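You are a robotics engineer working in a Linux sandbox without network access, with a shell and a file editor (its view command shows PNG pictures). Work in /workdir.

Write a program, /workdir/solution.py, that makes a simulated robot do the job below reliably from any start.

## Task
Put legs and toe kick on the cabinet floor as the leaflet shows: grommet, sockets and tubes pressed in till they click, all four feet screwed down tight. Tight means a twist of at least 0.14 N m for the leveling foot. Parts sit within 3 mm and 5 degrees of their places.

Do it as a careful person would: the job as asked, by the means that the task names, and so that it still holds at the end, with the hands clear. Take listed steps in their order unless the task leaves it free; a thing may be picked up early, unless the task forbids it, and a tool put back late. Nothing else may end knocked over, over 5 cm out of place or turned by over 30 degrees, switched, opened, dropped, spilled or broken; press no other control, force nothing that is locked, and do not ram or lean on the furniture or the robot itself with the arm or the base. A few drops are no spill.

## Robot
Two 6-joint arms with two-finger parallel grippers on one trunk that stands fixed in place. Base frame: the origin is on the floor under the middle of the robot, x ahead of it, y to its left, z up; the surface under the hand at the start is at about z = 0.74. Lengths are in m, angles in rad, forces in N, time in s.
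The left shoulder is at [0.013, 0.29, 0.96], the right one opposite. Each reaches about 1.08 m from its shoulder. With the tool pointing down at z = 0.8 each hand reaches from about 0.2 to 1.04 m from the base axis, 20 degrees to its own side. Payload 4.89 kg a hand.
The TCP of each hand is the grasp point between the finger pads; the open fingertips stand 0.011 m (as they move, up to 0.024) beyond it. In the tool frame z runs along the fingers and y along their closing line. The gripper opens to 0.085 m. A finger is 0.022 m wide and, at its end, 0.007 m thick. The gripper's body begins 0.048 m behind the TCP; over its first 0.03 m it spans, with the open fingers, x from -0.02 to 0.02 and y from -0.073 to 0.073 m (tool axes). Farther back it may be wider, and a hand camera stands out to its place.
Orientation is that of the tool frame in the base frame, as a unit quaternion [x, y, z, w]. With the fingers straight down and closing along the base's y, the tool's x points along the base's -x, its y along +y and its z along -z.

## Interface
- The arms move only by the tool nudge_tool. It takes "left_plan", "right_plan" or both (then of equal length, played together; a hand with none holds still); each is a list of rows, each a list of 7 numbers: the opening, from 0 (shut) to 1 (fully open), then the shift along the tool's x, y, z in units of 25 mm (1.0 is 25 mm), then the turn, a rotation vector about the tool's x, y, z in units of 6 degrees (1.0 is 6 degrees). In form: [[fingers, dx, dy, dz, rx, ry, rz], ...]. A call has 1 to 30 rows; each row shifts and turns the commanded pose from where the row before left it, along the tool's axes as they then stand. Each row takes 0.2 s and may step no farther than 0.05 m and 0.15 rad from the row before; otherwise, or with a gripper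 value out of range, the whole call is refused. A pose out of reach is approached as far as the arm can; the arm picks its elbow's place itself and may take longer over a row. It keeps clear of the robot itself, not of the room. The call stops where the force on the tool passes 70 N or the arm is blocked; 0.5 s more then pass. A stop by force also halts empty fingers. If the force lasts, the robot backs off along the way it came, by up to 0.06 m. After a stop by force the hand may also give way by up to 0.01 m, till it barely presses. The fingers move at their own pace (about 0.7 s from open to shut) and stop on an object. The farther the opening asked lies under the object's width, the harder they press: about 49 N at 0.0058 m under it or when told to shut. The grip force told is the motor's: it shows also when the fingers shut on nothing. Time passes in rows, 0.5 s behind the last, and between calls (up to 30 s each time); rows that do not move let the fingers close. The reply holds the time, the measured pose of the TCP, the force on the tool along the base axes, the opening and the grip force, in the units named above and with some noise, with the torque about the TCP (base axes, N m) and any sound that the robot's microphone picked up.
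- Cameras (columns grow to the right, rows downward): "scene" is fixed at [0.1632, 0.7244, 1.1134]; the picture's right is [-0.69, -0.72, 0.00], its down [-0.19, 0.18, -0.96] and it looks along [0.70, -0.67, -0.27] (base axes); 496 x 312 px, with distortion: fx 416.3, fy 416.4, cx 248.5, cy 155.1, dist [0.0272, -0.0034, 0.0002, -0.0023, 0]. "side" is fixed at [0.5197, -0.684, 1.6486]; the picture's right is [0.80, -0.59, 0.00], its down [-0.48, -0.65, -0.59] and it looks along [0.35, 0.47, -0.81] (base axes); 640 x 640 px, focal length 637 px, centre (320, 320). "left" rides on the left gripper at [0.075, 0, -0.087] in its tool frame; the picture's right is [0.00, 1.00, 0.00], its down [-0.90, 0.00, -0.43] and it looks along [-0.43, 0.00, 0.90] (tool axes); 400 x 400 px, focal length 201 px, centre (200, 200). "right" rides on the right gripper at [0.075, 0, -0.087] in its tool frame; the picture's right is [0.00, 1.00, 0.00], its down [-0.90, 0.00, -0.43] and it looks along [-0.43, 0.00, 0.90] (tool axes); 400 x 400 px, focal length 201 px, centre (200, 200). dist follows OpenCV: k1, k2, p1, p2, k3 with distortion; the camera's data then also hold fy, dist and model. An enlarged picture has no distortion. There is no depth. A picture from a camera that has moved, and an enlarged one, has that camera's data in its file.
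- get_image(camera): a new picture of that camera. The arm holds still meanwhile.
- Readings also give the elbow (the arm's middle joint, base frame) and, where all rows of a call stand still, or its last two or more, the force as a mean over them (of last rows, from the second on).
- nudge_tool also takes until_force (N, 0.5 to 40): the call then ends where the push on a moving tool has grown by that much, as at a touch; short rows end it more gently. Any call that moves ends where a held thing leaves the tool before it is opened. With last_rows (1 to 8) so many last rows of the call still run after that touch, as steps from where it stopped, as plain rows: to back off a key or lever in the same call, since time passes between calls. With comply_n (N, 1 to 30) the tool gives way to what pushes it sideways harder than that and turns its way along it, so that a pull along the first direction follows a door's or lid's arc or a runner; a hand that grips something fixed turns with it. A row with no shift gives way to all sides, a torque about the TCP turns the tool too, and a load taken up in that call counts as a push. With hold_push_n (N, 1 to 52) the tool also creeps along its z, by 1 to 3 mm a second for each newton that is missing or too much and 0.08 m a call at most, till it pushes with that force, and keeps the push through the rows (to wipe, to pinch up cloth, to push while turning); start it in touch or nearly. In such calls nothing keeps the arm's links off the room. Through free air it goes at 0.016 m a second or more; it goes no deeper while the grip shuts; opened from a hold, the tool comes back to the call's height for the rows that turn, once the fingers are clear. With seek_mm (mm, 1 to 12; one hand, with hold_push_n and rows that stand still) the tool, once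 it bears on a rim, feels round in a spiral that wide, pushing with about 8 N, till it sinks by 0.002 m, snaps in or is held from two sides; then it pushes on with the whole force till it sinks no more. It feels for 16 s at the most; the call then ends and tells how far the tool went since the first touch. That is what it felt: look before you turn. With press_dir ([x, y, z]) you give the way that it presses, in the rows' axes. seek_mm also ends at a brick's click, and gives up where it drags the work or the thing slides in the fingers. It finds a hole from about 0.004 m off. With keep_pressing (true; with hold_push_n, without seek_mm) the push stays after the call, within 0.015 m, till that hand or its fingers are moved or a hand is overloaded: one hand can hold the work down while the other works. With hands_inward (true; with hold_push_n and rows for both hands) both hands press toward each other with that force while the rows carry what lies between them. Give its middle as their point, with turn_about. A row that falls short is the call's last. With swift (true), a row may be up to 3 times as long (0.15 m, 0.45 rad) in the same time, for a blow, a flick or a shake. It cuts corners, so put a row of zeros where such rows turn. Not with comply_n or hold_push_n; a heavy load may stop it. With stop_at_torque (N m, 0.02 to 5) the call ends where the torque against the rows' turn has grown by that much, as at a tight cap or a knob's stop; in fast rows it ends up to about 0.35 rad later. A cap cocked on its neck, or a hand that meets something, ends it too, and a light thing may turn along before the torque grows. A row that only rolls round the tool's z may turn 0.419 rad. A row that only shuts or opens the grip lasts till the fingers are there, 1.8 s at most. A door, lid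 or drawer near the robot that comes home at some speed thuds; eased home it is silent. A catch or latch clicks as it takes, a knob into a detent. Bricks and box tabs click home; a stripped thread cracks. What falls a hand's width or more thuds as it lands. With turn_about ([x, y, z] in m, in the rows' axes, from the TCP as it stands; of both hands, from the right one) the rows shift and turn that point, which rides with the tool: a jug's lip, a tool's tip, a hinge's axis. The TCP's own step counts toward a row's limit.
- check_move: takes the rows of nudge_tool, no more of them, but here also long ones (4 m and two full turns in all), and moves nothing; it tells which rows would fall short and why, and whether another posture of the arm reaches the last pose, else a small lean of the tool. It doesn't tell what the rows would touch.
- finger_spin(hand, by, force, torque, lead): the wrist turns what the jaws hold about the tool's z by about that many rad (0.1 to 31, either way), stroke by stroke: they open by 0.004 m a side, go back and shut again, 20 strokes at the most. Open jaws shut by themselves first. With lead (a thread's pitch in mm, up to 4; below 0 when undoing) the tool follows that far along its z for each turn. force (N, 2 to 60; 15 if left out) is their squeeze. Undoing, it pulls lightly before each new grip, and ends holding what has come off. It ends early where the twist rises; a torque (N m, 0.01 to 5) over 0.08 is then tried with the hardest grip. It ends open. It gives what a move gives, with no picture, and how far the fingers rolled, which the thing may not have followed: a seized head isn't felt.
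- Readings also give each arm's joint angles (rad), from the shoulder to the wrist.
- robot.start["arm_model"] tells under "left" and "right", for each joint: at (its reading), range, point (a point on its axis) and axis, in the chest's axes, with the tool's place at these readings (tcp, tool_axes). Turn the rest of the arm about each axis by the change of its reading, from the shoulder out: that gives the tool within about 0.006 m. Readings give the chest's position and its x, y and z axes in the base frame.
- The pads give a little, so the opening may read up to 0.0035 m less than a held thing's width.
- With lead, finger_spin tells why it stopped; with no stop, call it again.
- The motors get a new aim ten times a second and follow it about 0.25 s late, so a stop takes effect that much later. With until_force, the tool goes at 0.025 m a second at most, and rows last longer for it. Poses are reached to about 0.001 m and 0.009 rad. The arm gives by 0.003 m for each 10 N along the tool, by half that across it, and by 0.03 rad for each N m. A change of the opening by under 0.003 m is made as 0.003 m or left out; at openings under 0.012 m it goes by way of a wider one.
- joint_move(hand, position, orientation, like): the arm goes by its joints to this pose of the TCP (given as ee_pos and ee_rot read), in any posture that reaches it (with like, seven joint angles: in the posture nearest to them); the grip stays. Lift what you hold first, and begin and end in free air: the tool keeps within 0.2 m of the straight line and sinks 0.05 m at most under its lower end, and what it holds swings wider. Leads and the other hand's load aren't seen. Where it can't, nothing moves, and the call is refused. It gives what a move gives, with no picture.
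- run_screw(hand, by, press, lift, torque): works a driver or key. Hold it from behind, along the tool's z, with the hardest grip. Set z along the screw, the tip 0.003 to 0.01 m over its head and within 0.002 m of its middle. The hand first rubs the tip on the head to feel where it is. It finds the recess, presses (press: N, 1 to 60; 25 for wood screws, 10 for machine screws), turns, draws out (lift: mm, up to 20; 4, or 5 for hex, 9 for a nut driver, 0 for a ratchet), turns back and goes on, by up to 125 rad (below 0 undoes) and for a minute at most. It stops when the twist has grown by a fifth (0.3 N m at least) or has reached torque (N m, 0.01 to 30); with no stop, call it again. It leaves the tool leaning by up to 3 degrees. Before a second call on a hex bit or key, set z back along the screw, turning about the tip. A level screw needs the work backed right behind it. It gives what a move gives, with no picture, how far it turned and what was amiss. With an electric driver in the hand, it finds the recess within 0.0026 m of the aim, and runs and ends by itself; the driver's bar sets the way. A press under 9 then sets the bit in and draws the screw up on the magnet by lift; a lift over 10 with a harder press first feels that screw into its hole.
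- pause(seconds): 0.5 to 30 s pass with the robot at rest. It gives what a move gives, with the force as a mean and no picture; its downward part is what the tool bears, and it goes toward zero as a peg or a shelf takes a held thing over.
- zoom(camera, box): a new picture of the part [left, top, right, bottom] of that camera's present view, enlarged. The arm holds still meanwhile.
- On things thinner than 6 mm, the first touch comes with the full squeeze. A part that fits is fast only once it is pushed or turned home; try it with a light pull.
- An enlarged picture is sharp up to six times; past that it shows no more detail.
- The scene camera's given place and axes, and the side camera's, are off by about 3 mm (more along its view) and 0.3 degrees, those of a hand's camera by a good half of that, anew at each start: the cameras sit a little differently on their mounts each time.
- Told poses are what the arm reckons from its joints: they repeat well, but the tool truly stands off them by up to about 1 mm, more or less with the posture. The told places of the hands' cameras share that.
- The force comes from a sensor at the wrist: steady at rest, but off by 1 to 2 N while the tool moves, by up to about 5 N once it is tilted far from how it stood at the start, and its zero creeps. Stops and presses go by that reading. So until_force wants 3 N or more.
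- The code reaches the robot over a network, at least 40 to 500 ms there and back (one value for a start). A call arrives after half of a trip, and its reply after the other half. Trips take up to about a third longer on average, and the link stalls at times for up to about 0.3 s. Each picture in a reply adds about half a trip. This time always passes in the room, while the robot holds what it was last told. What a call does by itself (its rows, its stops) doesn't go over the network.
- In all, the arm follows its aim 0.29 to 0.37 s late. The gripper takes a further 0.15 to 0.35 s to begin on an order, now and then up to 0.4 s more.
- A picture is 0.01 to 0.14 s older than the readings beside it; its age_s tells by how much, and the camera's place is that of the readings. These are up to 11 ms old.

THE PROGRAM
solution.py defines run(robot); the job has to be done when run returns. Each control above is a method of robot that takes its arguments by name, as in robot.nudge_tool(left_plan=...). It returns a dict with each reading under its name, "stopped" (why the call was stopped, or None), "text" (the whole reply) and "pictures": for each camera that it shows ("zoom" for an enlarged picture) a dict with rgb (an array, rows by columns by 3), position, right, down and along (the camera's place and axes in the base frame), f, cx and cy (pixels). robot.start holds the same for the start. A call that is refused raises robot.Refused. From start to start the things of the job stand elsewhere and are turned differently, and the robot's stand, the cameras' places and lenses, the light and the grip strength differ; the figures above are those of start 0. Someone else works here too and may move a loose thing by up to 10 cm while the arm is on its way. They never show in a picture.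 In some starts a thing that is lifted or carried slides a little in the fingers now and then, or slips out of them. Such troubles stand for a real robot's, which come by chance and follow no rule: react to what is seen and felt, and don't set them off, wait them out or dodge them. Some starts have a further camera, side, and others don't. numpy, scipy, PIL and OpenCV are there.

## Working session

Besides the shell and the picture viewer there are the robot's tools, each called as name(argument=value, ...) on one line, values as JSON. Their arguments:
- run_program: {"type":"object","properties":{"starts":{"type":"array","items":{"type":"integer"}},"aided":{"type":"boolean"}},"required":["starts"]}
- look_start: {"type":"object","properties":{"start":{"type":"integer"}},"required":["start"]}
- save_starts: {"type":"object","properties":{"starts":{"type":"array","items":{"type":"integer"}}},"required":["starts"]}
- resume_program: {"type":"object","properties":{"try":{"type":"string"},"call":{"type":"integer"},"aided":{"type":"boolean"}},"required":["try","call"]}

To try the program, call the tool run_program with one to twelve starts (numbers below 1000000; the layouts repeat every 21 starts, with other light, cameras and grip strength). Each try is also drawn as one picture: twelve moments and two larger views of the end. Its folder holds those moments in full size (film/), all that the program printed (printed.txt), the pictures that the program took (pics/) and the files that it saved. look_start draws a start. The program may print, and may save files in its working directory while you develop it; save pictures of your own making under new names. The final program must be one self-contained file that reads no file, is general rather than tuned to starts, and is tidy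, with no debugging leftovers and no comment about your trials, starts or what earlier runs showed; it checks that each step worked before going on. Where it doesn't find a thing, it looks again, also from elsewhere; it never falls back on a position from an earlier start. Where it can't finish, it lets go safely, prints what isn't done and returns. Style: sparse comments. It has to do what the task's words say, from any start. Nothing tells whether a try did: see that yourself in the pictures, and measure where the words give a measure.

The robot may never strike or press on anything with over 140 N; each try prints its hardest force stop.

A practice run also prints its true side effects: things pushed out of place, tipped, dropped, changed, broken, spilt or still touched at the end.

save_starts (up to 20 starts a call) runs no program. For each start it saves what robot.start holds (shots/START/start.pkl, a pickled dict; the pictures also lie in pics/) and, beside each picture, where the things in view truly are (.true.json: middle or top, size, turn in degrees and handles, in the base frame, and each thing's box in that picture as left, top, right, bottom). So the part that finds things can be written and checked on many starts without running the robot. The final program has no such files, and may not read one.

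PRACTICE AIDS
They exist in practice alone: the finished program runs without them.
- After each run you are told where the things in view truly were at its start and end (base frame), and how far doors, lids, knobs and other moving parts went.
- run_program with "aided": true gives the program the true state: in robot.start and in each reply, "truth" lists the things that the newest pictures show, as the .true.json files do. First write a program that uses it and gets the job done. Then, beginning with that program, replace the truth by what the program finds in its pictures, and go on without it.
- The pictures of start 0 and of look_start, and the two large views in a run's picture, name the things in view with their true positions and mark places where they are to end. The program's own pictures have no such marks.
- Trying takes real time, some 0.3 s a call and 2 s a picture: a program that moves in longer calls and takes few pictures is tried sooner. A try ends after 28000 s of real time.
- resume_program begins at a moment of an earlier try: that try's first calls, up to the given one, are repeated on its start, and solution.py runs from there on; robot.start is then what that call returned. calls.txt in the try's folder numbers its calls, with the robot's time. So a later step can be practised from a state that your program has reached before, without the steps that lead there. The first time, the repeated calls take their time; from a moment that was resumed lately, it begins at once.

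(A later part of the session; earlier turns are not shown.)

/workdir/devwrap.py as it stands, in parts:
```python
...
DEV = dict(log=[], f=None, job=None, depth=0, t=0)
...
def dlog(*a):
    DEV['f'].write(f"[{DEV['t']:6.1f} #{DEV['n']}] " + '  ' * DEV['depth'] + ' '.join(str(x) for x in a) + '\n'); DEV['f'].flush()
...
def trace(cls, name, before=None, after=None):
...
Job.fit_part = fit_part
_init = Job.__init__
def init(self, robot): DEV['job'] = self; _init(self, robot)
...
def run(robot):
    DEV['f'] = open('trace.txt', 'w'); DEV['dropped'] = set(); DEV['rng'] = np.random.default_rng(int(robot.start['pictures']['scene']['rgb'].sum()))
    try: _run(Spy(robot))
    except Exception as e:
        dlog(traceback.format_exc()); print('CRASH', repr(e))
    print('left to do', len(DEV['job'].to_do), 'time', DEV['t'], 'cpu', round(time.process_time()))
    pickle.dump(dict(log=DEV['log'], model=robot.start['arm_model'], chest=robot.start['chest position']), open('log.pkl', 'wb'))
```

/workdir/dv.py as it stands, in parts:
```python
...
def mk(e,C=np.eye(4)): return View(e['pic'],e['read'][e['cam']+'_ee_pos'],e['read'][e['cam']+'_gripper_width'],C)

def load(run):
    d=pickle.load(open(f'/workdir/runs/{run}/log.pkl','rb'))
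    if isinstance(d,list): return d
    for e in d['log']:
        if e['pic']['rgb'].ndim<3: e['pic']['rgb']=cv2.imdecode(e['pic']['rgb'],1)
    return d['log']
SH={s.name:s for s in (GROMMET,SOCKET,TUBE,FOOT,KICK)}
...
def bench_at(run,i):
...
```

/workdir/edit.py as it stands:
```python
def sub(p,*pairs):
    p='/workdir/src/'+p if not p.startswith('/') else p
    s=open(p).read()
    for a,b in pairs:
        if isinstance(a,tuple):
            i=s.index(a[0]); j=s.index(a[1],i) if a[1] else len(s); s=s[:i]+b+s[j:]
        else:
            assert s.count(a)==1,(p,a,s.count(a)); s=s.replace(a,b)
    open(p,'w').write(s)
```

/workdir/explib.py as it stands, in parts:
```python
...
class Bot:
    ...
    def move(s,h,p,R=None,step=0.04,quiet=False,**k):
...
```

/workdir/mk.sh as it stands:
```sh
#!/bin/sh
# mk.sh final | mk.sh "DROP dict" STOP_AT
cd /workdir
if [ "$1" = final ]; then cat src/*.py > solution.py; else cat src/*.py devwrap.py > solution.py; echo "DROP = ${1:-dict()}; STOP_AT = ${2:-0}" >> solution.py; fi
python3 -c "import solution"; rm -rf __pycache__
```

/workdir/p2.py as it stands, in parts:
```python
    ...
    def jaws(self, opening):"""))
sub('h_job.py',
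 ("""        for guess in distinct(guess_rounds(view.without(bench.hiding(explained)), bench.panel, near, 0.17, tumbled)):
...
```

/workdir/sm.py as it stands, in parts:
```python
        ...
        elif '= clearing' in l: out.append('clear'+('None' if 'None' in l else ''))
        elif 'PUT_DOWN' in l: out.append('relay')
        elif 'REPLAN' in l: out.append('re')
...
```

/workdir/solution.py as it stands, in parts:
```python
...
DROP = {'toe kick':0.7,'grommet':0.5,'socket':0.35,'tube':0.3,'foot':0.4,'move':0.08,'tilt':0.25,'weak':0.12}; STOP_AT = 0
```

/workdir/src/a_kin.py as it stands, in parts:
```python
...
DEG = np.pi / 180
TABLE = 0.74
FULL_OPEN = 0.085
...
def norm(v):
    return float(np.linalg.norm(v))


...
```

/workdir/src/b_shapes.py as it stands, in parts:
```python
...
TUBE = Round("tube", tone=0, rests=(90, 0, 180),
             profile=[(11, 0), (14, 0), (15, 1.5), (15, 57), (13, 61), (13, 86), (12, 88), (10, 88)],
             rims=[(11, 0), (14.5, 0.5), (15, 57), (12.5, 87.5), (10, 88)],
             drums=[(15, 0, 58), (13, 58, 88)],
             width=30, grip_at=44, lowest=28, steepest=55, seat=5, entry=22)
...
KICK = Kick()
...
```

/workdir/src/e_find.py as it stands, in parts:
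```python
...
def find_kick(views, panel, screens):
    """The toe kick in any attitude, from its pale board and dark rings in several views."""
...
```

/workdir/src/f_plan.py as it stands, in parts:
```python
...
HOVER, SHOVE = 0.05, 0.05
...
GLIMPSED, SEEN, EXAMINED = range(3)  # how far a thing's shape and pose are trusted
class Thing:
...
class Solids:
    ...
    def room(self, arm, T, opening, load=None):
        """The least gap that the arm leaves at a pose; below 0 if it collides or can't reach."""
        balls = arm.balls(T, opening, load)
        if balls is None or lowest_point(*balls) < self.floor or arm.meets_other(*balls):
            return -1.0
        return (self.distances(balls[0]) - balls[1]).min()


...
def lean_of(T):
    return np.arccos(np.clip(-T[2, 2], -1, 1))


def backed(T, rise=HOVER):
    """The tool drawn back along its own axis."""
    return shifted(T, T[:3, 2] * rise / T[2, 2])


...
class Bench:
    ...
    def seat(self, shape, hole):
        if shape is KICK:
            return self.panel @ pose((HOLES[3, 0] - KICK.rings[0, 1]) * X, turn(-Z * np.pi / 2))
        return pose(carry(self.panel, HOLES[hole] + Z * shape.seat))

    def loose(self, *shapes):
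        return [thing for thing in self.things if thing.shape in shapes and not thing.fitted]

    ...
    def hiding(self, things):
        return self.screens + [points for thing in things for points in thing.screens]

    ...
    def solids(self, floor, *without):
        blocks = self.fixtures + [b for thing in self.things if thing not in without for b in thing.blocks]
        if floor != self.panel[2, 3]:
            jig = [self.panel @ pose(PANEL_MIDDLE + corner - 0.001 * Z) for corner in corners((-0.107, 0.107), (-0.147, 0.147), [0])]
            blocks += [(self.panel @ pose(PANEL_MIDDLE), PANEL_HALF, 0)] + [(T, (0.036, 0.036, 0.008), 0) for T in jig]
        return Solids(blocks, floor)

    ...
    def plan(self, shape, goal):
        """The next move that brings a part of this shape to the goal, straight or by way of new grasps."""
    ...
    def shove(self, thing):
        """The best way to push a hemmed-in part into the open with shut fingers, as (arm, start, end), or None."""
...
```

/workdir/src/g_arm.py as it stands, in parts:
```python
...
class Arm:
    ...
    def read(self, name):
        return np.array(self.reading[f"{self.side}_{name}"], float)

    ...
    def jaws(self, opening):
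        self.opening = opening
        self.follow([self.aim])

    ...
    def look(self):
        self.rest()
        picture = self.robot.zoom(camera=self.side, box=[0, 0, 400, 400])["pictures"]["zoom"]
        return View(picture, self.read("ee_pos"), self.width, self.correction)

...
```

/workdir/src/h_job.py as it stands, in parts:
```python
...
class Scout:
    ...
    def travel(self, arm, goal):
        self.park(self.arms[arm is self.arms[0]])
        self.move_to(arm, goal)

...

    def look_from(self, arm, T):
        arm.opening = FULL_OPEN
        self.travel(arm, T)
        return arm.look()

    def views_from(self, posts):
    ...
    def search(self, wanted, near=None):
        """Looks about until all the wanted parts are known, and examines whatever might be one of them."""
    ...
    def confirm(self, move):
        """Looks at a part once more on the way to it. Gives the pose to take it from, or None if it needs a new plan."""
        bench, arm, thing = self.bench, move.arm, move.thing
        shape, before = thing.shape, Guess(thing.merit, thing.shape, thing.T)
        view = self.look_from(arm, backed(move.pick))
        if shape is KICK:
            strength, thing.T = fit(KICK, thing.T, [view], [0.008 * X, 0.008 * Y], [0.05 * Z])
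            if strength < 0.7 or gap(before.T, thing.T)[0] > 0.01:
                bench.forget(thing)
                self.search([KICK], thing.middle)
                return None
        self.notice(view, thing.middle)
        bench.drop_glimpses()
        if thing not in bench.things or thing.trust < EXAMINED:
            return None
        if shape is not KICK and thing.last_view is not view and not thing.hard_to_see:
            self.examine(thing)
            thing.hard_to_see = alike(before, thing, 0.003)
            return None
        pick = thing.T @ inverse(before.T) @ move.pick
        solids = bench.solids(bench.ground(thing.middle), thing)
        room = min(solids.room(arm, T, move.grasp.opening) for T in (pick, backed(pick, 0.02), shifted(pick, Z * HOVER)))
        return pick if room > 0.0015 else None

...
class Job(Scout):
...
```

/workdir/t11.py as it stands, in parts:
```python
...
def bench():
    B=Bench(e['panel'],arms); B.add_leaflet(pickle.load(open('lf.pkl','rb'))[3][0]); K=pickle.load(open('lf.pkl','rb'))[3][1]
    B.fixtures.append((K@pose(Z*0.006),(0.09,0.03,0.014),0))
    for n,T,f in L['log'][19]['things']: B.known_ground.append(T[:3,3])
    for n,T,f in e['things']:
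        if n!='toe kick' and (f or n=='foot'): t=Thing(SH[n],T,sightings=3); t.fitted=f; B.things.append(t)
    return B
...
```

```bash
cd /workdir && cat > p3.py <<'E'
from edit import sub
sub('h_job.py',
 ("""    def look_from(self, arm, T):
        arm.opening = FULL_OPEN
        self.travel(arm, T)
        return arm.look()
""","""    def look_from(self, arm, T, opening=FULL_OPEN):
        arm.opening = min(arm.opening, opening)
        self.travel(arm, T)
        if arm.opening < opening:
            arm.jaws(opening)
        return arm.look()
"""),
 ("""        view = self.look_from(arm, backed(move.pick))
""","""        roomy = bench.solids(TABLE).room(arm, backed(move.pick), FULL_OPEN) > 0.008
        view = self.look_from(arm, backed(move.pick), FULL_OPEN if roomy else move.grasp.opening)
"""))
E
python3 p3.py; cat > t20.py <<'E'
from dv import *
import time
L=load('013_start16'); B=bench_at('013_start16',68)
V=[mk(L[i],L[i]['C']) for i in (66,67,68)]
g=find_kick(V,B.panel,B.hiding(t for t in B.things if t.fitted)); print(g.merit,g.T[:3].round(3))
B.things=[t for t in B.things if t.shape is not KICK]+[Thing(g,EXAMINED)]
t0=time.time(); m=B.plan(KICK,B.seat(KICK,0)); print('plan',m and (m.arm.side,round(m.cost,1),round(lean_of(m.pick)/DEG),round(lean_of(m.put)/DEG),m.goal[:3,3],m.final,m.grasp.cost),round(time.time()-t0,1))
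for run,i,n in (('013_start12',50,'tube'),('013_start15',-1,'tube')):
    B=bench_at(run,i); t=B.loose(SH[n])[0]; t0=time.time(); p=B.shove(t); print(t.middle,t.T[:3,2],p and (p[0].side,p[1][:3,3],p[2][:3,3]-p[1][:3,3],lean_of(p[1])/DEG),time.time()-t0)
    t0=time.time(); m=B.plan(TUBE,B.seat(TUBE,4)); print('plan',m and (m.arm.side,round(m.cost,1),round(lean_of(m.pick)/DEG),round(lean_of(m.put)/DEG),m.goal[:3,3],m.final,m.grasp.cost),round(time.time()-t0,1))
E
python3 t20.py
```

```text
2.3416686081055653 [[ 0.865 -0.011 -0.501  0.775]
 [-0.501 -0.021 -0.865 -0.274]
 [-0.001  1.    -0.023  0.749]]
plan ('right', np.float64(4.0), 46, 45, array([ 0.7562, -0.3364,  0.74  ]), False, 0.5) 1.1
[ 0.91   -0.2489  0.755 ] [-0.9308  0.3656  0.    ] ('right', array([ 0.9421, -0.2169,  0.7879]), array([-0.0354, -0.0354,  0.    ]), np.float64(0.0)) 2.504269599914551
plan ('right', np.float64(8.8), 19, 0, array([ 0.7355, -0.3712,  0.755 ]), False, 1.5) 2.9
[ 1.0007 -0.1285  0.755 ] [0.2595 0.9657 0.    ] ('right', array([ 0.9947, -0.1949,  0.7714]), array([0.  , 0.05, 0.  ]), np.float64(20.053522829578817)) 0.3885462284088135
plan ('right', np.float64(10.7), 45, 45, array([ 0.7147, -0.2932,  0.755 ]), False, 2.7) 2.1
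```

```bash
cd /workdir && python3 - <<'E'
from edit import sub
sub('/workdir/devwrap.py',
("_init = Job.__init__","""_next_move = Job.next_move
def next_move(self, shape, goal):
    m = _next_move(self, shape, goal); key = (len(self.to_do), 's')
    if key not in DEV['dropped'] and shape is not KICK and DEV['rng2'].random() < DROP.get('shove', 0): m = None; dlog('FAKE SHOVE')
    DEV['dropped'].add(key)
    return m
Job.next_move = next_move
trace(Job, 'dislodge', after=lambda j, r, s: r)
_init = Job.__init__"""),
("DEV['dropped'] = set();","DEV['dropped'] = set(); DEV['rng2'] = np.random.default_rng(int(robot.start['pictures']['scene']['rgb'].sum()) + 1);"))
sub('/workdir/sm.py',("        elif 'PUT_DOWN' in l","        elif '= dislodge' in l: out.append('shove'+l.split()[-1][0])\n        elif 'PUT_DOWN' in l"))
E
./mk.sh "{'toe kick':0.7,'grommet':0.5,'socket':0.35,'tube':0.3,'foot':0.4,'move':0.08,'tilt':0.25,'weak':0.12,'shove':0.06}" && python3 -c "import solution"
```

```text
(no output)
```

run_program(starts=[8,12,13,15,16,17,18,20,0,1,2,3], aided=true)

```text
start 8: the program ran to its end; ended at 7383 s after 3085 calls; force stops 0; side effects: cl foot3 on the floor; picture: runs/014_start8/film.png
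truly, at the start (base frame, m): toe kick board middle [0.802, 0.241, 0.785], turned 5.0 degrees; pipe grommet middle [0.886, -0.259, 0.751], turned 165.0 degrees; leg socket middle [0.862, -0.364, 0.759], turned 114.0 degrees; leg socket middle [0.652, -0.086, 0.759], turned 95.0 degrees; leg socket middle [0.715, -0.264, 0.759], turned 115.0 degrees; leg socket middle [0.967, -0.403, 0.759], turned 175.0 degrees; leg tube middle [0.662, -0.369, 0.755], turned 9.0 degrees; leg tube middle [0.785, -0.354, 0.755], turned 94.0 degrees; leg tube middle [0.649, -0.511, 0.755], turned 95.0 degrees; leg tube middle [0.827, -0.468, 0.755], turned 140.0 degrees; leveling foot middle [0.64, 0.366, 0.758], turned 5.0 degrees; leveling foot middle [0.775, 0.342, 0.758], turned -91.0 degrees; leveling foot middle [0.758, 0.448, 0.758], turned -5.0 degrees; leveling foot middle [1.059, 0.249, 0.758], turned 38.0 degrees; slotted rest middle [0.804, 0.215, 0.754], turned 5.0 degrees
truly, at the end (base frame, m): toe kick board middle [0.784, 0.339, 0.775], turned 0.0 degrees; pipe grommet middle [0.835, -0.05, 0.758], turned 133.0 degrees; leg socket middle [0.9, -0.165, 0.766], turned 134.0 degrees; leg socket middle [0.901, 0.065, 0.766], turned 114.0 degrees; leg socket middle [0.771, 0.065, 0.766], turned 65.0 degrees; leg socket middle [0.77, -0.165, 0.766], turned -165.0 degrees; leg tube middle [0.9, -0.165, 0.807], turned -176.0 degrees; leg tube middle [0.901, 0.065, 0.807], turned -160.0 degrees; leg tube middle [0.771, 0.065, 0.807], turned -151.0 degrees; leg tube middle [0.77, -0.165, 0.807], turned -94.0 degrees; leveling foot middle [0.639, 0.369, 0.758], turned 4.0 degrees; leveling foot middle [0.776, 0.346, 0.758], turned -90.0 degrees; leveling foot middle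 [0.634, 1.249, 0.023], turned -53.0 degrees; leveling foot middle [0.901, 0.065, 0.848], turned -75.0 degrees
Looking again: the socket slipped out of the fingers.
Looking again: the socket slipped out of the fingers.
Looking again: the tube slipped out of the fingers.
Looking again: the tube slipped out of the fingers.
Looking again: the tube slipped out of the fingers.
Looking again: the toe kick slipped out of the fingers.
Looking again: the foot slipped out of the fingers.
FAILED toe kick 0 no toe kick could be brought to its place
Looking again: the foot slipped out of the fingers.
FAILED foot 2 no foot could be brought to its place
FAILED foot 3 no foot could be brought to its place
FAILED foot 4 no foot could be brought to its place
left to do 0 time 7383.2 cpu 554

start 12: the program ran to its end; ended at 2079 s after 927 calls; force stops 0; side effects: none; picture: runs/014_start12/film.png
truly, at the start (base frame, m): toe kick board middle [0.783, 0.193, 0.785], turned 4.0 degrees; pipe grommet middle [0.817, -0.543, 0.751], turned 83.0 degrees; leg socket middle [0.638, -0.223, 0.759], turned 86.0 degrees; leg socket middle [0.804, -0.339, 0.759], turned -107.0 degrees; leg socket middle [0.937, -0.449, 0.759], turned -20.0 degrees; leg socket middle [1.073, -0.374, 0.759], turned -73.0 degrees; leg tube middle [0.7, -0.538, 0.755], turned 13.0 degrees; leg tube middle [0.677, -0.323, 0.755], turned 59.0 degrees; leg tube middle [1.054, -0.299, 0.755], turned -9.0 degrees; leg tube middle [0.839, -0.465, 0.755], turned 158.0 degrees; leveling foot middle [0.651, 0.32, 0.758], turned -34.0 degrees; leveling foot middle [0.839, 0.426, 0.758], turned -62.0 degrees; leveling foot middle [0.87, 0.32, 0.758], turned 45.0 degrees; leveling foot middle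 [1.043, 0.314, 0.758], turned 145.0 degrees; slotted rest middle [0.784, 0.167, 0.754], turned 4.0 degrees; cabinet floor panel middle [0.825, -0.05, 0.749], turned -90.0 degrees
truly, at the end (base frame, m): toe kick board middle [0.757, -0.052, 0.795], turned -90.0 degrees; pipe grommet middle [0.835, -0.051, 0.757], turned 123.0 degrees; leg socket middle [0.9, 0.064, 0.766], turned 116.0 degrees; leg socket middle [0.77, 0.064, 0.766], turned -77.0 degrees; leg socket middle [0.9, -0.166, 0.766], turned 1.0 degrees; leg socket middle [0.77, -0.166, 0.766], turned -53.0 degrees; leg tube middle [0.9, 0.064, 0.807], turned -161.0 degrees; leg tube middle [0.77, 0.064, 0.807], turned -149.0 degrees; leg tube middle [0.77, -0.166, 0.807], turned 115.0 degrees; leg tube middle [0.9, -0.166, 0.807], turned -80.0 degrees; leveling foot middle [0.9, -0.166, 0.848], turned -64.0 degrees; leveling foot middle [0.9, 0.064, 0.848], turned -82.0 degrees; leveling foot middle [0.77, -0.166, 0.848], turned -106.0 degrees; leveling foot middle [0.77, 0.064, 0.848], turned 112.0 degrees
Looking again: the tube slipped out of the fingers.
Looking again: the foot slipped out of the fingers.
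Looking again: the foot slipped out of the fingers.
left to do 0 time 2078.5 cpu 281

start 13: the program ran to its end; ended at 2315 s after 955 calls; force stops 0; side effects: none; picture: runs/014_start13/film.png
truly, at the start (base frame, m): toe kick board middle [0.781, 0.199, 0.785], turned 4.0 degrees; pipe grommet middle [0.835, -0.386, 0.751], turned 168.0 degrees; leg socket middle [0.64, -0.447, 0.759], turned -13.0 degrees; leg socket middle [0.665, -0.264, 0.759], turned 175.0 degrees; leg socket middle [0.859, -0.285, 0.759], turned 130.0 degrees; leg socket middle [1.016, -0.238, 0.759], turned 84.0 degrees; leg tube middle [0.736, -0.512, 0.755], turned 126.0 degrees; leg tube middle [0.921, -0.472, 0.755], turned -35.0 degrees; leg tube middle [0.616, -0.324, 0.755], turned -174.0 degrees; leg tube middle [0.944, -0.366, 0.755], turned 10.0 degrees; leveling foot middle [0.94, 0.381, 0.758], turned 23.0 degrees; leveling foot middle [0.855, 0.319, 0.758], turned -75.0 degrees; leveling foot middle [0.842, 0.445, 0.758], turned -61.0 degrees; leveling foot middle [1.004, 0.26, 0.758], turned 31.0 degrees; slotted rest middle [0.783, 0.173, 0.754], turned 4.0 degrees; cabinet floor panel middle [0.825, -0.05, 0.749], turned -90.0 degrees
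truly, at the end (base frame, m): toe kick board middle [0.757, -0.051, 0.795], turned -90.0 degrees; pipe grommet middle [0.835, -0.051, 0.757], turned -162.0 degrees; leg socket middle [0.77, 0.065, 0.766], turned 31.0 degrees; leg socket middle [0.9, 0.064, 0.766], turned -142.0 degrees; leg socket middle [0.9, -0.166, 0.766], turned 140.0 degrees; leg socket middle [0.77, -0.165, 0.766], turned 83.0 degrees; leg tube middle [0.9, -0.166, 0.807], turned -85.0 degrees; leg tube middle [0.77, -0.165, 0.807], turned -159.0 degrees; leg tube middle [0.9, 0.064, 0.807], turned 107.0 degrees; leg tube middle [0.77, 0.065, 0.807], turned 104.0 degrees; leveling foot middle [0.77, 0.065, 0.848], turned -6.0 degrees; leveling foot middle [0.77, -0.165, 0.848], turned 29.0 degrees; leveling foot middle [0.9, 0.064, 0.848], turned -81.0 degrees; leveling foot middle [0.9, -0.166, 0.848], turned 1.0 degrees
Looking again: the socket slipped out of the fingers.
Looking again: the tube slipped out of the fingers.
Looking again: the toe kick slipped out of the fingers.
Looking again: the foot slipped out of the fingers.
Looking again: the foot slipped out of the fingers.
left to do 0 time 2315.3 cpu 287

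start 15: the program ran to its end; ended at 2166 s after 1030 calls; force stops 0; side effects: none; picture: runs/014_start15/film.png
truly, at the start (base frame, m): toe kick board middle [0.791, 0.3, 0.785], turned 6.0 degrees; pipe grommet middle [0.669, -0.503, 0.751], turned 79.0 degrees; leg socket middle [0.826, -0.411, 0.759], turned -65.0 degrees; leg socket middle [0.64, -0.405, 0.759], turned 176.0 degrees; leg socket middle [0.826, -0.274, 0.759], turned -162.0 degrees; leg socket middle [1.062, -0.292, 0.759], turned 170.0 degrees; leg tube middle [0.725, -0.301, 0.755], turned -110.0 degrees; leg tube middle [0.661, 0.037, 0.755], turned 123.0 degrees; leg tube middle [1.0, -0.128, 0.755], turned 76.0 degrees; leg tube middle [0.95, -0.363, 0.755], turned -148.0 degrees; leveling foot middle [0.743, 0.544, 0.758], turned 70.0 degrees; leveling foot middle [0.797, 0.456, 0.758], turned 119.0 degrees; leveling foot middle [1.049, 0.388, 0.758], turned -132.0 degrees; leveling foot middle [0.964, 0.493, 0.758], turned 39.0 degrees; slotted rest middle [0.794, 0.274, 0.754], turned 6.0 degrees; cabinet floor panel middle [0.825, 0.0, 0.749], turned -90.0 degrees
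truly, at the end (base frame, m): toe kick board middle [0.756, -0.001, 0.795], turned -90.0 degrees; pipe grommet middle [0.835, -0.001, 0.757], turned 120.0 degrees; leg socket middle [0.9, 0.114, 0.766], turned -46.0 degrees; leg socket middle [0.77, 0.114, 0.766], turned -149.0 degrees; leg socket middle [0.9, -0.116, 0.766], turned -152.0 degrees; leg socket middle [0.77, -0.116, 0.766], turned 175.0 degrees; leg tube middle [0.9, -0.116, 0.807], turned -170.0 degrees; leg tube middle [0.77, 0.114, 0.807], turned -143.0 degrees; leg tube middle [0.77, -0.116, 0.807], turned -157.0 degrees; leg tube middle [0.9, 0.114, 0.807], turned 93.0 degrees; leveling foot middle [0.77, -0.116, 0.848], turned 22.0 degrees; leveling foot middle [0.9, -0.116, 0.848], turned 79.0 degrees; leveling foot middle [0.77, 0.114, 0.848], turned -152.0 degrees; leveling foot middle [0.9, 0.114, 0.848], turned 4.0 degrees; slotted rest middle [0.794, 0.274, 0.754], turned 6.0 degrees
Looking again: the socket slipped out of the fingers.
Looking again: the toe kick slipped out of the fingers.
Looking again: the foot slipped out of the fingers.
Looking again: the foot slipped out of the fingers.
left to do 0 time 2166.2 cpu 284

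start 16: the program ran to its end; ended at 1979 s after 926 calls; force stops 0; side effects: none; picture: runs/014_start16/film.png
truly, at the start (base frame, m): toe kick board middle [0.835, 0.255, 0.785], turned 10.0 degrees; pipe grommet middle [0.679, -0.215, 0.751], turned 30.0 degrees; leg socket middle [0.859, -0.342, 0.759], turned -63.0 degrees; leg socket middle [0.651, -0.128, 0.759], turned 154.0 degrees; leg socket middle [0.644, 0.048, 0.759], turned -106.0 degrees; leg socket middle [0.975, -0.217, 0.759], turned 127.0 degrees; leg tube middle [0.636, -0.397, 0.755], turned 7.0 degrees; leg tube middle [0.941, -0.454, 0.755], turned -77.0 degrees; leg tube middle [0.811, -0.456, 0.755], turned 36.0 degrees; leg tube middle [0.989, -0.104, 0.755], turned -108.0 degrees; leveling foot middle [0.839, 0.454, 0.758], turned -46.0 degrees; leveling foot middle [0.666, 0.479, 0.758], turned -124.0 degrees; leveling foot middle [0.742, 0.388, 0.758], turned 26.0 degrees; leveling foot middle [1.02, 0.456, 0.758], turned 168.0 degrees; slotted rest middle [0.839, 0.229, 0.754], turned 10.0 degrees
truly, at the end (base frame, m): toe kick board middle [0.756, 0.0, 0.795], turned -90.0 degrees; pipe grommet middle [0.835, -0.001, 0.757], turned -3.0 degrees; leg socket middle [0.899, -0.116, 0.766], turned -57.0 degrees; leg socket middle [0.77, 0.114, 0.766], turned 170.0 degrees; leg socket middle [0.9, 0.114, 0.766], turned -90.0 degrees; leg socket middle [0.769, -0.116, 0.766], turned 165.0 degrees; leg tube middle [0.9, 0.114, 0.807], turned -160.0 degrees; leg tube middle [0.77, 0.114, 0.807], turned -119.0 degrees; leg tube middle [0.899, -0.116, 0.807], turned -142.0 degrees; leg tube middle [0.769, -0.116, 0.807], turned -161.0 degrees; leveling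 foot middle [0.77, 0.114, 0.848], turned -63.0 degrees; leveling foot middle [0.899, -0.116, 0.848], turned 175.0 degrees; leveling foot middle [0.9, 0.114, 0.848], turned 5.0 degrees; leveling foot middle [0.769, -0.116, 0.848], turned 134.0 degrees
Looking again: the grommet slipped out of the fingers.
Looking again: the toe kick slipped out of the fingers.
Looking again: the foot slipped out of the fingers.
left to do 0 time 1978.7 cpu 222

start 17: the program ran to its end; ended at 2919 s after 1224 calls; force stops 0; side effects: cl leg4 on the floor; picture: runs/014_start17/film.png
truly, at the start (base frame, m): toe kick board middle [0.825, 0.208, 0.785], turned 16.0 degrees; pipe grommet middle [0.994, -0.37, 0.751], turned -38.0 degrees; leg socket middle [0.728, -0.397, 0.759], turned 3.0 degrees; leg socket middle [0.866, -0.352, 0.759], turned -16.0 degrees; leg socket middle [0.8, -0.476, 0.759], turned 72.0 degrees; leg socket middle [0.698, -0.498, 0.759], turned 124.0 degrees; leg tube middle [0.656, -0.381, 0.755], turned -87.0 degrees; leg tube middle [0.771, -0.307, 0.755], turned 161.0 degrees; leg tube middle [0.899, -0.463, 0.755], turned -92.0 degrees; leg tube middle [0.661, -0.298, 0.755], turned 12.0 degrees; leveling foot middle [0.647, 0.415, 0.758], turned 4.0 degrees; leveling foot middle [1.058, 0.305, 0.758], turned 46.0 degrees; leveling foot middle [0.766, 0.355, 0.758], turned 136.0 degrees; leveling foot middle [0.891, 0.428, 0.758], turned 118.0 degrees; slotted rest middle [0.832, 0.183, 0.754], turned 16.0 degrees
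truly, at the end (base frame, m): toe kick board middle [0.825, 0.208, 0.785], turned 16.0 degrees; pipe grommet middle [0.835, -0.051, 0.757], turned -17.0 degrees; leg socket middle [0.9, 0.064, 0.766], turned 30.0 degrees; leg socket middle [0.9, -0.166, 0.766], turned -4.0 degrees; leg socket middle [0.77, -0.166, 0.766], turned 78.0 degrees; leg socket middle [0.77, 0.064, 0.766], turned 174.0 degrees; leg tube middle [0.9, -0.166, 0.807], turned -170.0 degrees; leg tube middle [0.9, 0.064, 0.807], turned -100.0 degrees; leg tube middle [0.77, 0.064, 0.807], turned -157.0 degrees; leg tube middle [0.549, -0.321, 0.015], turned -78.0 degrees; leveling foot middle [0.77, 0.064, 0.848], turned -25.0 degrees; leveling foot middle [1.058, 0.305, 0.758], turned 46.0 degrees; leveling foot middle [0.9, -0.166, 0.848], turned 98.0 degrees; leveling foot middle [0.9, 0.064, 0.848], turned 98.0 degrees
Looking again: the socket slipped out of the fingers.
Looking again: the tube slipped out of the fingers.
FAILED tube 4 no tube could be brought to its place
Trying again: no clear way for the right arm.
left to do 0 time 2918.8 cpu 359

start 18: the program ran to its end; ended at 3209 s after 1621 calls; force stops 0; side effects: cl foot3 on the floor; picture: runs/014_start18/film.png
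truly, at the start (base frame, m): toe kick board middle [0.81, 0.287, 0.785], turned 2.0 degrees; pipe grommet middle [0.662, -0.289, 0.751], turned 96.0 degrees; leg socket middle [0.632, -0.204, 0.759], turned -169.0 degrees; leg socket middle [0.841, -0.186, 0.759], turned 40.0 degrees; leg socket middle [0.743, -0.278, 0.759], turned 16.0 degrees; leg socket middle [1.019, -0.259, 0.759], turned -95.0 degrees; leg tube middle [0.75, -0.38, 0.755], turned 163.0 degrees; leg tube middle [0.952, -0.401, 0.755], turned -176.0 degrees; leg tube middle [0.874, -0.314, 0.755], turned -173.0 degrees; leg tube middle [0.978, -0.167, 0.755], turned 162.0 degrees; leveling foot middle [0.65, 0.2, 0.758], turned -103.0 degrees; leveling foot middle [0.732, 0.393, 0.758], turned 79.0 degrees; leveling foot middle [0.822, 0.431, 0.758], turned 13.0 degrees; leveling foot middle [0.902, 0.445, 0.758], turned 11.0 degrees; slotted rest middle [0.811, 0.261, 0.754], turned 2.0 degrees; cabinet floor panel middle [0.826, 0.05, 0.749], turned -90.0 degrees
truly, at the end (base frame, m): 
Looking again: the grommet slipped out of the fingers.
Looking again: the socket slipped out of the fingers.
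Trying again: the socket did not click.
Looking again: the socket slipped out of the fingers.
Trying again: the fingers did not close on the socket.
Trying again: the fingers did not close on the socket.
Trying again: the fingers did not close on the socket.
Trying again: the fingers did not close on the socket.
FAILED socket 4 no socket could be brought to its place
Looking again: the tube slipped out of the fingers.
Looking again: the foot slipped out of the fingers.
left to do 0 time 3209.1 cpu 510

start 20: the program ran to its end; ended at 1947 s after 881 calls; force stops 0; side effects: none; picture: runs/014_start20/film.png
truly, at the start (base frame, m): toe kick board middle [0.801, 0.294, 0.785], turned -3.0 degrees; pipe grommet middle [0.996, -0.155, 0.751], turned 22.0 degrees; leg socket middle [0.649, -0.18, 0.759], turned 5.0 degrees; leg socket middle [0.767, -0.356, 0.759], turned -26.0 degrees; leg socket middle [0.653, -0.102, 0.759], turned -178.0 degrees; leg socket middle [1.073, -0.259, 0.759], turned -63.0 degrees; leg tube middle [0.775, -0.506, 0.755], turned -47.0 degrees; leg tube middle [0.785, -0.206, 0.755], turned 146.0 degrees; leg tube middle [0.892, -0.225, 0.755], turned -94.0 degrees; leg tube middle [0.972, -0.366, 0.755], turned -172.0 degrees; leveling foot middle [0.69, 0.384, 0.758], turned 178.0 degrees; leveling foot middle [0.964, 0.429, 0.758], turned -120.0 degrees; leveling foot middle [0.768, 0.492, 0.758], turned 136.0 degrees; leveling foot middle [0.986, 0.549, 0.758], turned -110.0 degrees; slotted rest middle [0.799, 0.268, 0.754], turned -3.0 degrees; cabinet floor panel middle [0.825, 0.05, 0.749], turned -90.0 degrees
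truly, at the end (base frame, m): toe kick board middle [0.758, 0.049, 0.795], turned -90.0 degrees; pipe grommet middle [0.836, 0.05, 0.757], turned 42.0 degrees; leg socket middle [0.901, -0.065, 0.766], turned 76.0 degrees; leg socket middle [0.771, 0.165, 0.766], turned -67.0 degrees; leg socket middle [0.901, 0.165, 0.766], turned -146.0 degrees; leg socket middle [0.771, -0.065, 0.766], turned -59.0 degrees; leg tube middle [0.901, -0.065, 0.807], turned -141.0 degrees; leg tube middle [0.901, 0.165, 0.807], turned -6.0 degrees; leg tube middle [0.771, 0.165, 0.807], turned -150.0 degrees; leg tube middle [0.771, -0.065, 0.807], turned 45.0 degrees; leveling foot middle [0.901, 0.165, 0.848], turned 158.0 degrees; leveling foot middle [0.771, -0.065, 0.848], turned -165.0 degrees; leveling foot middle [0.901, -0.065, 0.848], turned 86.0 degrees; leveling foot middle [0.771, 0.165, 0.848], turned -151.0 degrees; slotted rest middle [0.799, 0.268, 0.754], turned -3.0 degrees
Looking again: the socket slipped out of the fingers.
Looking again: the tube slipped out of the fingers.
Trying again: the hand met something on its way to the tube.
Looking again: the foot slipped out of the fingers.
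left to do 0 time 1947.1 cpu 251

start 0: the program ran to its end; ended at 3534 s after 1747 calls; force stops 0; side effects: none; picture: runs/014_start0/film.png
truly, at the start (base frame, m): toe kick board middle [0.805, 0.221, 0.785], turned 0.0 degrees; pipe grommet middle [0.695, -0.471, 0.751], turned 176.0 degrees; leg socket middle [0.644, -0.297, 0.759], turned -22.0 degrees; leg socket middle [1.062, -0.386, 0.759], turned 106.0 degrees; leg socket middle [0.802, -0.317, 0.759], turned 146.0 degrees; leg socket middle [0.811, -0.46, 0.759], turned 140.0 degrees; leg tube middle [1.019, -0.507, 0.755], turned 105.0 degrees; leg tube middle [0.717, -0.356, 0.755], turned -83.0 degrees; leg tube middle [0.911, -0.456, 0.755], turned -147.0 degrees; leg tube middle [0.912, -0.318, 0.755], turned 87.0 degrees; leveling foot middle [0.875, 0.453, 0.758], turned -41.0 degrees; leveling foot middle [0.652, 0.103, 0.758], turned -12.0 degrees; leveling foot middle [0.846, 0.313, 0.758], turned 47.0 degrees; leveling foot middle [0.746, 0.402, 0.758], turned -103.0 degrees; slotted rest middle [0.805, 0.195, 0.754], turned 0.0 degrees; cabinet floor panel middle [0.825, -0.05, 0.749], turned -90.0 degrees
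truly, at the end (base frame, m): toe kick board middle [0.757, -0.049, 0.795], turned -90.0 degrees; pipe grommet middle [0.835, -0.05, 0.757], turned -138.0 degrees; leg socket middle [0.899, 0.066, 0.766], turned 12.0 degrees; leg socket middle [0.771, -0.165, 0.766], turned 117.0 degrees; leg socket middle [0.901, -0.164, 0.766], turned 155.0 degrees; leg socket middle [0.769, 0.065, 0.766], turned 174.0 degrees; leg tube middle [0.769, 0.065, 0.807], turned 145.0 degrees; leg tube middle [0.899, 0.066, 0.807], turned -160.0 degrees; leg tube middle [0.901, -0.164, 0.807], turned -169.0 degrees; leg tube middle [0.771, -0.165, 0.807], turned -159.0 degrees; leveling foot middle [0.901, -0.164, 0.848], turned -80.0 degrees; leveling foot middle [0.769, 0.065, 0.848], turned -149.0 degrees; leveling foot middle [0.819, 0.2, 0.766], turned 36.0 degrees; leveling foot middle [0.899, 0.066, 0.848], turned -118.0 degrees
Looking again: the socket slipped out of the fingers.
Looking again: the socket slipped out of the fingers.
Trying again: the tube did not click.
Looking again: the toe kick slipped out of the fingers.
Looking again: the foot slipped out of the fingers.
Looking again: the foot slipped out of the fingers.
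Looking again: the foot slipped out of the fingers.
FAILED foot 4 no foot could be brought to its place
left to do 0 time 3533.8 cpu 430

start 1: the program ran to its end; ended at 2146 s after 990 calls; force stops 0; side effects: none; picture: runs/014_start1/film.png
truly, at the start (base frame, m): toe kick board middle [0.877, 0.244, 0.785], turned -1.0 degrees; pipe grommet middle [0.831, -0.573, 0.751], turned -158.0 degrees; leg socket middle [0.744, -0.551, 0.759], turned -119.0 degrees; leg socket middle [0.656, -0.05, 0.759], turned 178.0 degrees; leg socket middle [0.842, -0.285, 0.759], turned 44.0 degrees; leg socket middle [1.031, -0.433, 0.759], turned -85.0 degrees; leg tube middle [0.713, -0.284, 0.755], turned 20.0 degrees; leg tube middle [0.906, -0.459, 0.755], turned -70.0 degrees; leg tube middle [0.68, -0.423, 0.755], turned 175.0 degrees; leg tube middle [0.798, -0.395, 0.755], turned -139.0 degrees; leveling foot middle [0.656, 0.071, 0.758], turned 11.0 degrees; leveling foot middle [0.674, 0.438, 0.758], turned -55.0 degrees; leveling foot middle [0.893, 0.34, 0.758], turned -142.0 degrees; leveling foot middle [0.665, 0.277, 0.758], turned 89.0 degrees; slotted rest middle [0.876, 0.217, 0.754], turned -1.0 degrees; cabinet floor panel middle [0.825, -0.05, 0.749], turned -90.0 degrees
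truly, at the end (base frame, m): toe kick board middle [0.756, -0.049, 0.795], turned -90.0 degrees; pipe grommet middle [0.835, -0.051, 0.757], turned -118.0 degrees; leg socket middle [0.77, 0.064, 0.766], turned -73.0 degrees; leg socket middle [0.9, 0.064, 0.766], turned -152.0 degrees; leg socket middle [0.9, -0.166, 0.766], turned 53.0 degrees; leg socket middle [0.77, -0.166, 0.766], turned -84.0 degrees; leg tube middle [0.9, -0.166, 0.807], turned -158.0 degrees; leg tube middle [0.77, 0.064, 0.807], turned -160.0 degrees; leg tube middle [0.77, -0.166, 0.807], turned -17.0 degrees; leg tube middle [0.9, 0.064, 0.807], turned -160.0 degrees; leveling foot middle [0.9, -0.166, 0.848], turned -4.0 degrees; leveling foot middle [0.77, 0.064, 0.848], turned -85.0 degrees; leveling foot middle [0.77, -0.166, 0.848], turned 75.0 degrees; leveling foot middle [0.9, 0.064, 0.848], turned 79.0 degrees
Looking again: the socket slipped out of the fingers.
Looking again: the socket slipped out of the fingers.
Looking again: the socket slipped out of the fingers.
Looking again: the tube slipped out of the fingers.
Looking again: the toe kick slipped out of the fingers.
Looking again: the foot slipped out of the fingers.
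left to do 0 time 2145.8 cpu 309

start 2: the program ran to its end; ended at 2753 s after 1328 calls; force stops 1, the hardest at 107 N; side effects: cl foot1 on the floor; picture: runs/014_start2/film.png
truly, at the start (base frame, m): toe kick board middle [0.903, 0.248, 0.785], turned -2.0 degrees; pipe grommet middle [1.064, -0.345, 0.751], turned 81.0 degrees; leg socket middle [0.98, -0.257, 0.759], turned 179.0 degrees; leg socket middle [0.702, -0.019, 0.759], turned 32.0 degrees; leg socket middle [0.802, -0.248, 0.759], turned 7.0 degrees; leg socket middle [0.889, -0.267, 0.759], turned 162.0 degrees; leg tube middle [0.678, -0.122, 0.755], turned 30.0 degrees; leg tube middle [0.712, -0.229, 0.755], turned -48.0 degrees; leg tube middle [0.942, -0.417, 0.755], turned -32.0 degrees; leg tube middle [0.77, -0.476, 0.755], turned -122.0 degrees; leveling foot middle [0.702, 0.119, 0.758], turned -31.0 degrees; leveling foot middle [0.762, 0.365, 0.758], turned 140.0 degrees; leveling foot middle [0.757, 0.474, 0.758], turned 120.0 degrees; leveling foot middle [0.95, 0.409, 0.758], turned -65.0 degrees; slotted rest middle [0.902, 0.221, 0.754], turned -2.0 degrees; cabinet floor panel middle [0.875, 0.0, 0.749], turned -90.0 degrees
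truly, at the end (base frame, m): toe kick board middle [0.808, -0.002, 0.795], turned -90.0 degrees; pipe grommet middle [0.886, -0.001, 0.757], turned 89.0 degrees; leg socket middle [0.821, 0.114, 0.766], turned 169.0 degrees; leg socket middle [0.951, 0.114, 0.766], turned 42.0 degrees; leg socket middle [0.821, -0.116, 0.766], turned 10.0 degrees; leg socket middle [0.951, -0.116, 0.766], turned 110.0 degrees; leg tube middle [0.951, 0.114, 0.807], turned -150.0 degrees; leg tube middle [0.951, -0.116, 0.807], turned -171.0 degrees; leg tube middle [0.821, -0.116, 0.807], turned 136.0 degrees; leg tube middle [0.821, 0.114, 0.807], turned -134.0 degrees; leveling foot middle [0.742, -0.207, 0.024], turned 2.0 degrees; leveling foot middle [0.911, 0.18, 0.767], turned -118.0 degrees; leveling foot middle [0.951, -0.116, 0.848], turned 70.0 degrees; leveling foot middle [0.951, 0.114, 0.848], turned -81.0 degrees
Looking again: the grommet slipped out of the fingers.
Looking again: the socket slipped out of the fingers.
Looking again: the socket slipped out of the fingers.
Looking again: the tube slipped out of the fingers.
Looking again: the toe kick slipped out of the fingers.
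Looking again: the foot slipped out of the fingers.
FAILED foot 3 no foot could be brought to its place
FAILED foot 4 no foot could be brought to its place
left to do 0 time 2752.9 cpu 364

start 3: the program ran to its end; ended at 2538 s after 1160 calls; force stops 0; side effects: cl leg2 on the floor; picture: runs/014_start3/film.png
truly, at the start (base frame, m): toe kick board middle [0.866, 0.195, 0.785], turned -5.0 degrees; pipe grommet middle [0.982, -0.49, 0.751], turned 33.0 degrees; leg socket middle [0.72, -0.316, 0.759], turned -121.0 degrees; leg socket middle [0.705, -0.16, 0.759], turned -99.0 degrees; leg socket middle [0.913, -0.263, 0.759], turned 78.0 degrees; leg socket middle [0.819, -0.289, 0.759], turned 43.0 degrees; leg tube middle [0.772, -0.451, 0.755], turned -172.0 degrees; leg tube middle [0.926, -0.36, 0.755], turned -80.0 degrees; leg tube middle [0.834, -0.577, 0.755], turned -52.0 degrees; leg tube middle [0.848, -0.385, 0.755], turned 39.0 degrees; leveling foot middle [0.736, 0.415, 0.758], turned -147.0 degrees; leveling foot middle [0.778, 0.311, 0.758], turned 37.0 degrees; leveling foot middle [0.893, 0.301, 0.758], turned 34.0 degrees; leveling foot middle [1.064, 0.358, 0.758], turned -19.0 degrees; slotted rest middle [0.863, 0.168, 0.754], turned -5.0 degrees
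truly, at the end (base frame, m): toe kick board middle [0.866, 0.194, 0.785], turned -5.0 degrees; pipe grommet middle [0.885, -0.05, 0.757], turned 42.0 degrees; leg socket middle [0.949, -0.165, 0.766], turned -115.0 degrees; leg socket middle [0.95, 0.065, 0.766], turned -80.0 degrees; leg socket middle [0.819, -0.165, 0.766], turned 46.0 degrees; leg socket middle [0.82, 0.065, 0.766], turned 48.0 degrees; leg tube middle [0.95, 0.065, 0.807], turned -120.0 degrees; leg tube middle [1.147, -0.762, 0.015], turned 171.0 degrees; leg tube middle [0.949, -0.165, 0.807], turned -117.0 degrees; leg tube middle [0.82, 0.065, 0.807], turned -176.0 degrees; leveling foot middle [0.95, 0.065, 0.848], turned -167.0 degrees; leveling foot middle [0.949, -0.165, 0.848], turned 7.0 degrees; leveling foot middle [0.943, 0.218, 0.758], turned 72.0 degrees; leveling foot middle [0.82, 0.065, 0.848], turned -6.0 degrees
Looking again: the grommet slipped out of the fingers.
Looking again: the socket slipped out of the fingers.
Looking again: the tube slipped out of the fingers.
Looking again: the tube slipped out of the fingers.
FAILED tube 4 no tube could be brought to its place
Looking again: the foot slipped out of the fingers.
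Looking again: the foot slipped out of the fingers.
left to do 0 time 2537.7 cpu 418
```

```bash
cd /workdir; python3 sm.py 014 | sed 's/ (t-\?[0-9])//g; s/(weak) top //g; s/s3.0 //g'
```

```text
0: G0 <#91 drop socket> [0] S1 S2 <#180 drop socket> [0] S3 (move) re S4 T1 T2 x x x x top <#420 the tube did not click> WRONG#464 MISS#486 re ph ph MISS#554 ph ph ph ph ph ph MISS#662 ph ph ph ph relay ph ph ph [9] x T3 T4 <#885 drop toe kick> [K69] relay [K1] K <#967 drop foot> [0] F1 <#1101 drop foot> [180] F2 <#1225 drop foot> relay ph s2.9 F3 noplan noplan clearNone shoveF FAILED-F4
1: (move) [0] G0 re <#112 drop socket> MISS#136 [0] S1 S2 <#216 drop socket> [0] S3 <#264 drop socket> [0] S4 x T1 <#356 drop tube> [90] T2 T3 relay T4 <#485 drop toe kick> [K30] K F1 re [0] F2 <#755 drop foot> [180] F3 relay F4
2: relay <#69 drop grommet> [0] relay G0 S1 <#157 drop socket> [0] re [0] S2 (move) re [0] <#233 drop socket> [0] S3 x S4 T1 T2 T3 relay <#426 drop tube REAL> [90] relay T4 <#488 drop toe kick> [K94] relay [K1] K s2.9 F1 ph ph ph ph ph <#801 drop foot> WRONG#818 ph ph ph ph ph ph s2.9 F2 ph ph noplan WRONG#1229 ph ph noplan clearNone shoveF FAILED-F3 noplan WRONG#1314 noplan clearNone shoveF FAILED-F4
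3: <#69 drop grommet> [0] G0 S1 (shove) [0] shoveT S2 <#185 drop socket> [0] x x S3 S4 T1 <#324 drop tube> [90] relay re [90] T2 relay x x T3 <#478 drop tube> ph ph ph ph ph ph ph noplan ph ph noplan clearNone shoveF FAILED-T4 skipK <#751 drop foot> [180] F1 F2 <#994 drop foot> [180] relay re relay F3 skipF4
8: G0 <#95 drop socket> [0] S1 top S2 <#172 drop socket> [0] S3 S4 [90] <#271 drop tube> [90] (move) T1 [90] <#339 drop tube> [90] T2 T3 relay <#411 drop tube> [90] relay T4 <#473 drop toe kick> [K114] noplan MISS#516 noplan clear relay <#526 drop foot> MISS#595 noplan MISS#665 noplan clearNone shoveF FAILED-K MISS#723 MISS#793 <#874 drop foot> MISS#901 [180] MISS#1021 noplan WRONG#1113 MISS#1150 MISS#1208 noplan clearNone MISS#1283 [180] shoveT MISS#1397 noplan WRONG#1489 MISS#1523 MISS#1581 noplan clearNone MISS#1656 [180] shoveT MISS#1770 noplan WRONG#1862 MISS#1896 MISS#1954 noplan clearNone MISS#2026 (move) [180] [180] shoveT MISS#2149 relay MISS#2259 MISS#2364 F1 MISS#2565 noplan MISS#2682 MISS#2740 noplan clearNone shoveF FAILED-F2 MISS#2807 noplan MISS#2924 MISS#2982 noplan clearNone (shove) shoveF FAILED-F3 noplan MISS#3070 noplan clearNone shoveF FAILED-F4
12: G0 S1 S2 S3 re [0] S4 T1 (move) re [90] T2 T3 (move) re [90] relay <#324 drop tube> [90] relay T4 K (shove) [0] shoveT F1 (move) re [0] F2 <#659 drop foot> (move) [180] F3 re [180] relay <#783 drop foot> WRONG#798 relay F4
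13: G0 <#91 drop socket> [90] [0] S1 S2 S3 S4 T1 (shove) [90] shoveT <#281 drop tube> [90] T2 relay T3 relay T4 <#410 drop toe kick> [K1] K F1 F2 <#666 drop foot> [180] F3 (shove) WRONG#787 shoveT relay <#796 drop foot> [180] relay F4
15: G0 (move) re [0] <#113 drop socket> [0] x x x S1 S2 x S3 (shove) [90] [0] shoveT S4 x T1 T2 T3 relay x x T4 <#501 drop toe kick> [K78] relay [K1] K <#580 drop foot> [180] re [0] F1 F2 F3 (shove) [180] shoveT relay <#886 drop foot> WRONG#901 relay F4
16: <#69 drop grommet> [1] top G0 S1 S2 x S3 S4 x x T1 T2 re (move) [90] re [90] T3 T4 <#431 drop toe kick> [K60] K F1 (shove) [0] shoveT F2 <#689 drop foot> [0] F3 x x F4
17: (move) re [0] G0 <#108 drop socket> [1] S1 (shove) [0] shoveT S2 x S3 x top S4 T1 T2 <#357 drop tube> ph ph ph ph ph ph ph ph ph ph ph ph ph T3 ph ph ph ph ph ph noplan ph ph ph ph ph noplan clearNone shoveF FAILED-T4 skipK F1 <#1001 no clear way for the right arm> relay x F2 F3 skipF4
18: <#68 drop grommet> [0] G0 x top S1 <#178 drop socket> [0] top <#242 the socket did not click> top S2 <#311 drop socket> ph ph WRONG#423 WRONG#470 re <#480 the fingers did not close on the socket> S3 WRONG#555 <#564 the fingers did not close on the socket> WRONG#575 <#584 the fingers did not close on the socket> WRONG#604 <#615 the fingers did not close on the socket> ph noplan MISS#726 noplan clearNone shoveF FAILED-S4 T1 x x T2 <#871 drop tube> [90] T3 skipT4 skipK F1 (shove) [0] shoveT <#1026 drop foot> MISS#1052 MISS#1146 MISS#1222 F2 MISS#1465 F3 skipF4
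20: [0] relay G0 (shove) [0] shoveT S1 <#157 drop socket> [90] [0] S2 S3 S4 <#271 drop tube> [90] T1 T2 T3 <#370 the hand met something on its way to the tube> x T4 K F1 <#539 drop foot> [180] F2 F3 relay F4
```

```bash
cd /workdir && cat > drops.py <<'E'
import re,glob,sys,numpy as np
rows=[]
for run in sys.argv[1:]:
  for f in sorted(glob.glob(f'runs/{run}_start*/trace.txt')):
    L=open(f).read().split('\n'); seen=set()
    for i,l in enumerate(L):
        m=re.search(r'#(\d+)\].*!! Lost the (.*?) slipped',l)
        if not m or m[1] in seen: continue
        seen.add(m[1]); name=m[2]
        prev=[x for x in L[max(0,i-6):i] if re.search(r'\] +\. [lr] ',x)]
        p=np.array(eval(re.search(r'(\[[-\d., ]+\]) F',prev[-1])[1]))
        real=not any('FORCED' in x for x in L[i-4:i])
        end=None
        for x in L[i:i+400]:
            mm=re.search(r'= (examine|find_toe_kick) '+name+r' \[(.*?)\] est (\d+).*tr2',x)
            if mm: end=np.array([float(v) for v in mm[2].split()]); tilt=mm[3]; break
            if 'PLAN' in x: break
        rows.append((name,f.split('/')[1],m[1],p,end,tilt if end is not None else '',real))
for name in ('grommet','socket','tube','foot'):
    R=[r for r in rows if r[0]==name]; R.sort(key=lambda r:r[3][2])
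    print(name,' '.join(f"{'R' if r[6] else ''}{(r[3][2]-0.74)*100:.0f}>"+(f"{np.linalg.norm((r[4]-r[3])[:2])*100:.0f}/{r[5]}" if r[4] is not None else f"??({r[1]}#{r[2]} {r[3][0]:.2f},{r[3][1]:.2f})") for r in R))
E
python3 drops.py 013 014
```

```text
grommet 6>0/0 6>0/0 6>0/1 9>1/0 9>5/0 9>2/0 10>7/0 10>3/0 11>1/0
socket 7>0/2 9>9/22 9>0/0 9>0/0 9>2/0 9>2/0 9>2/0 9>0/0 9>0/0 9>2/0 R9>8/0 9>5/105 9>2/0 9>2/0 9>4/0 10>3/23 10>2/1 10>5/0 10>3/0 10>3/0 10>3/0 10>3/0 10>9/0 10>3/0 10>5/0 12>18/0 12>5/105
tube R8>2/90 R8>5/90 8>1/90 8>3/90 8>3/90 8>6/90 8>0/90 8>4/90 9>3/90 10>3/90 11>2/90 12>6/90 13>10/90 13>??(014_start3#478 0.90,-0.23) 14>8/90 14>1/90 14>14/90 14>13/90 15>13/90 18>13/90 18>26/90 R19>17/90 21>??(014_start17#357 0.67,-0.30)
foot 8>6/180 11>0/0 11>0/0 11>11/180 11>8/76 11>10/180 11>12/180 11>0/0 12>12/180 13>6/180 13>??(014_start8#526 0.73,0.37) 14>5/0 14>11/180 14>10/180 14>17/180 14>6/180 14>12/76 15>7/76 15>2/180 15>10/180 15>1/180 15>??(014_start0#1225 0.82,0.18) 16>9/180 17>1/180 17>13/180 19>26/76 19>7/76 19>31/180 20>??(014_start18#1026 0.90,0.27) 21>10/180
```

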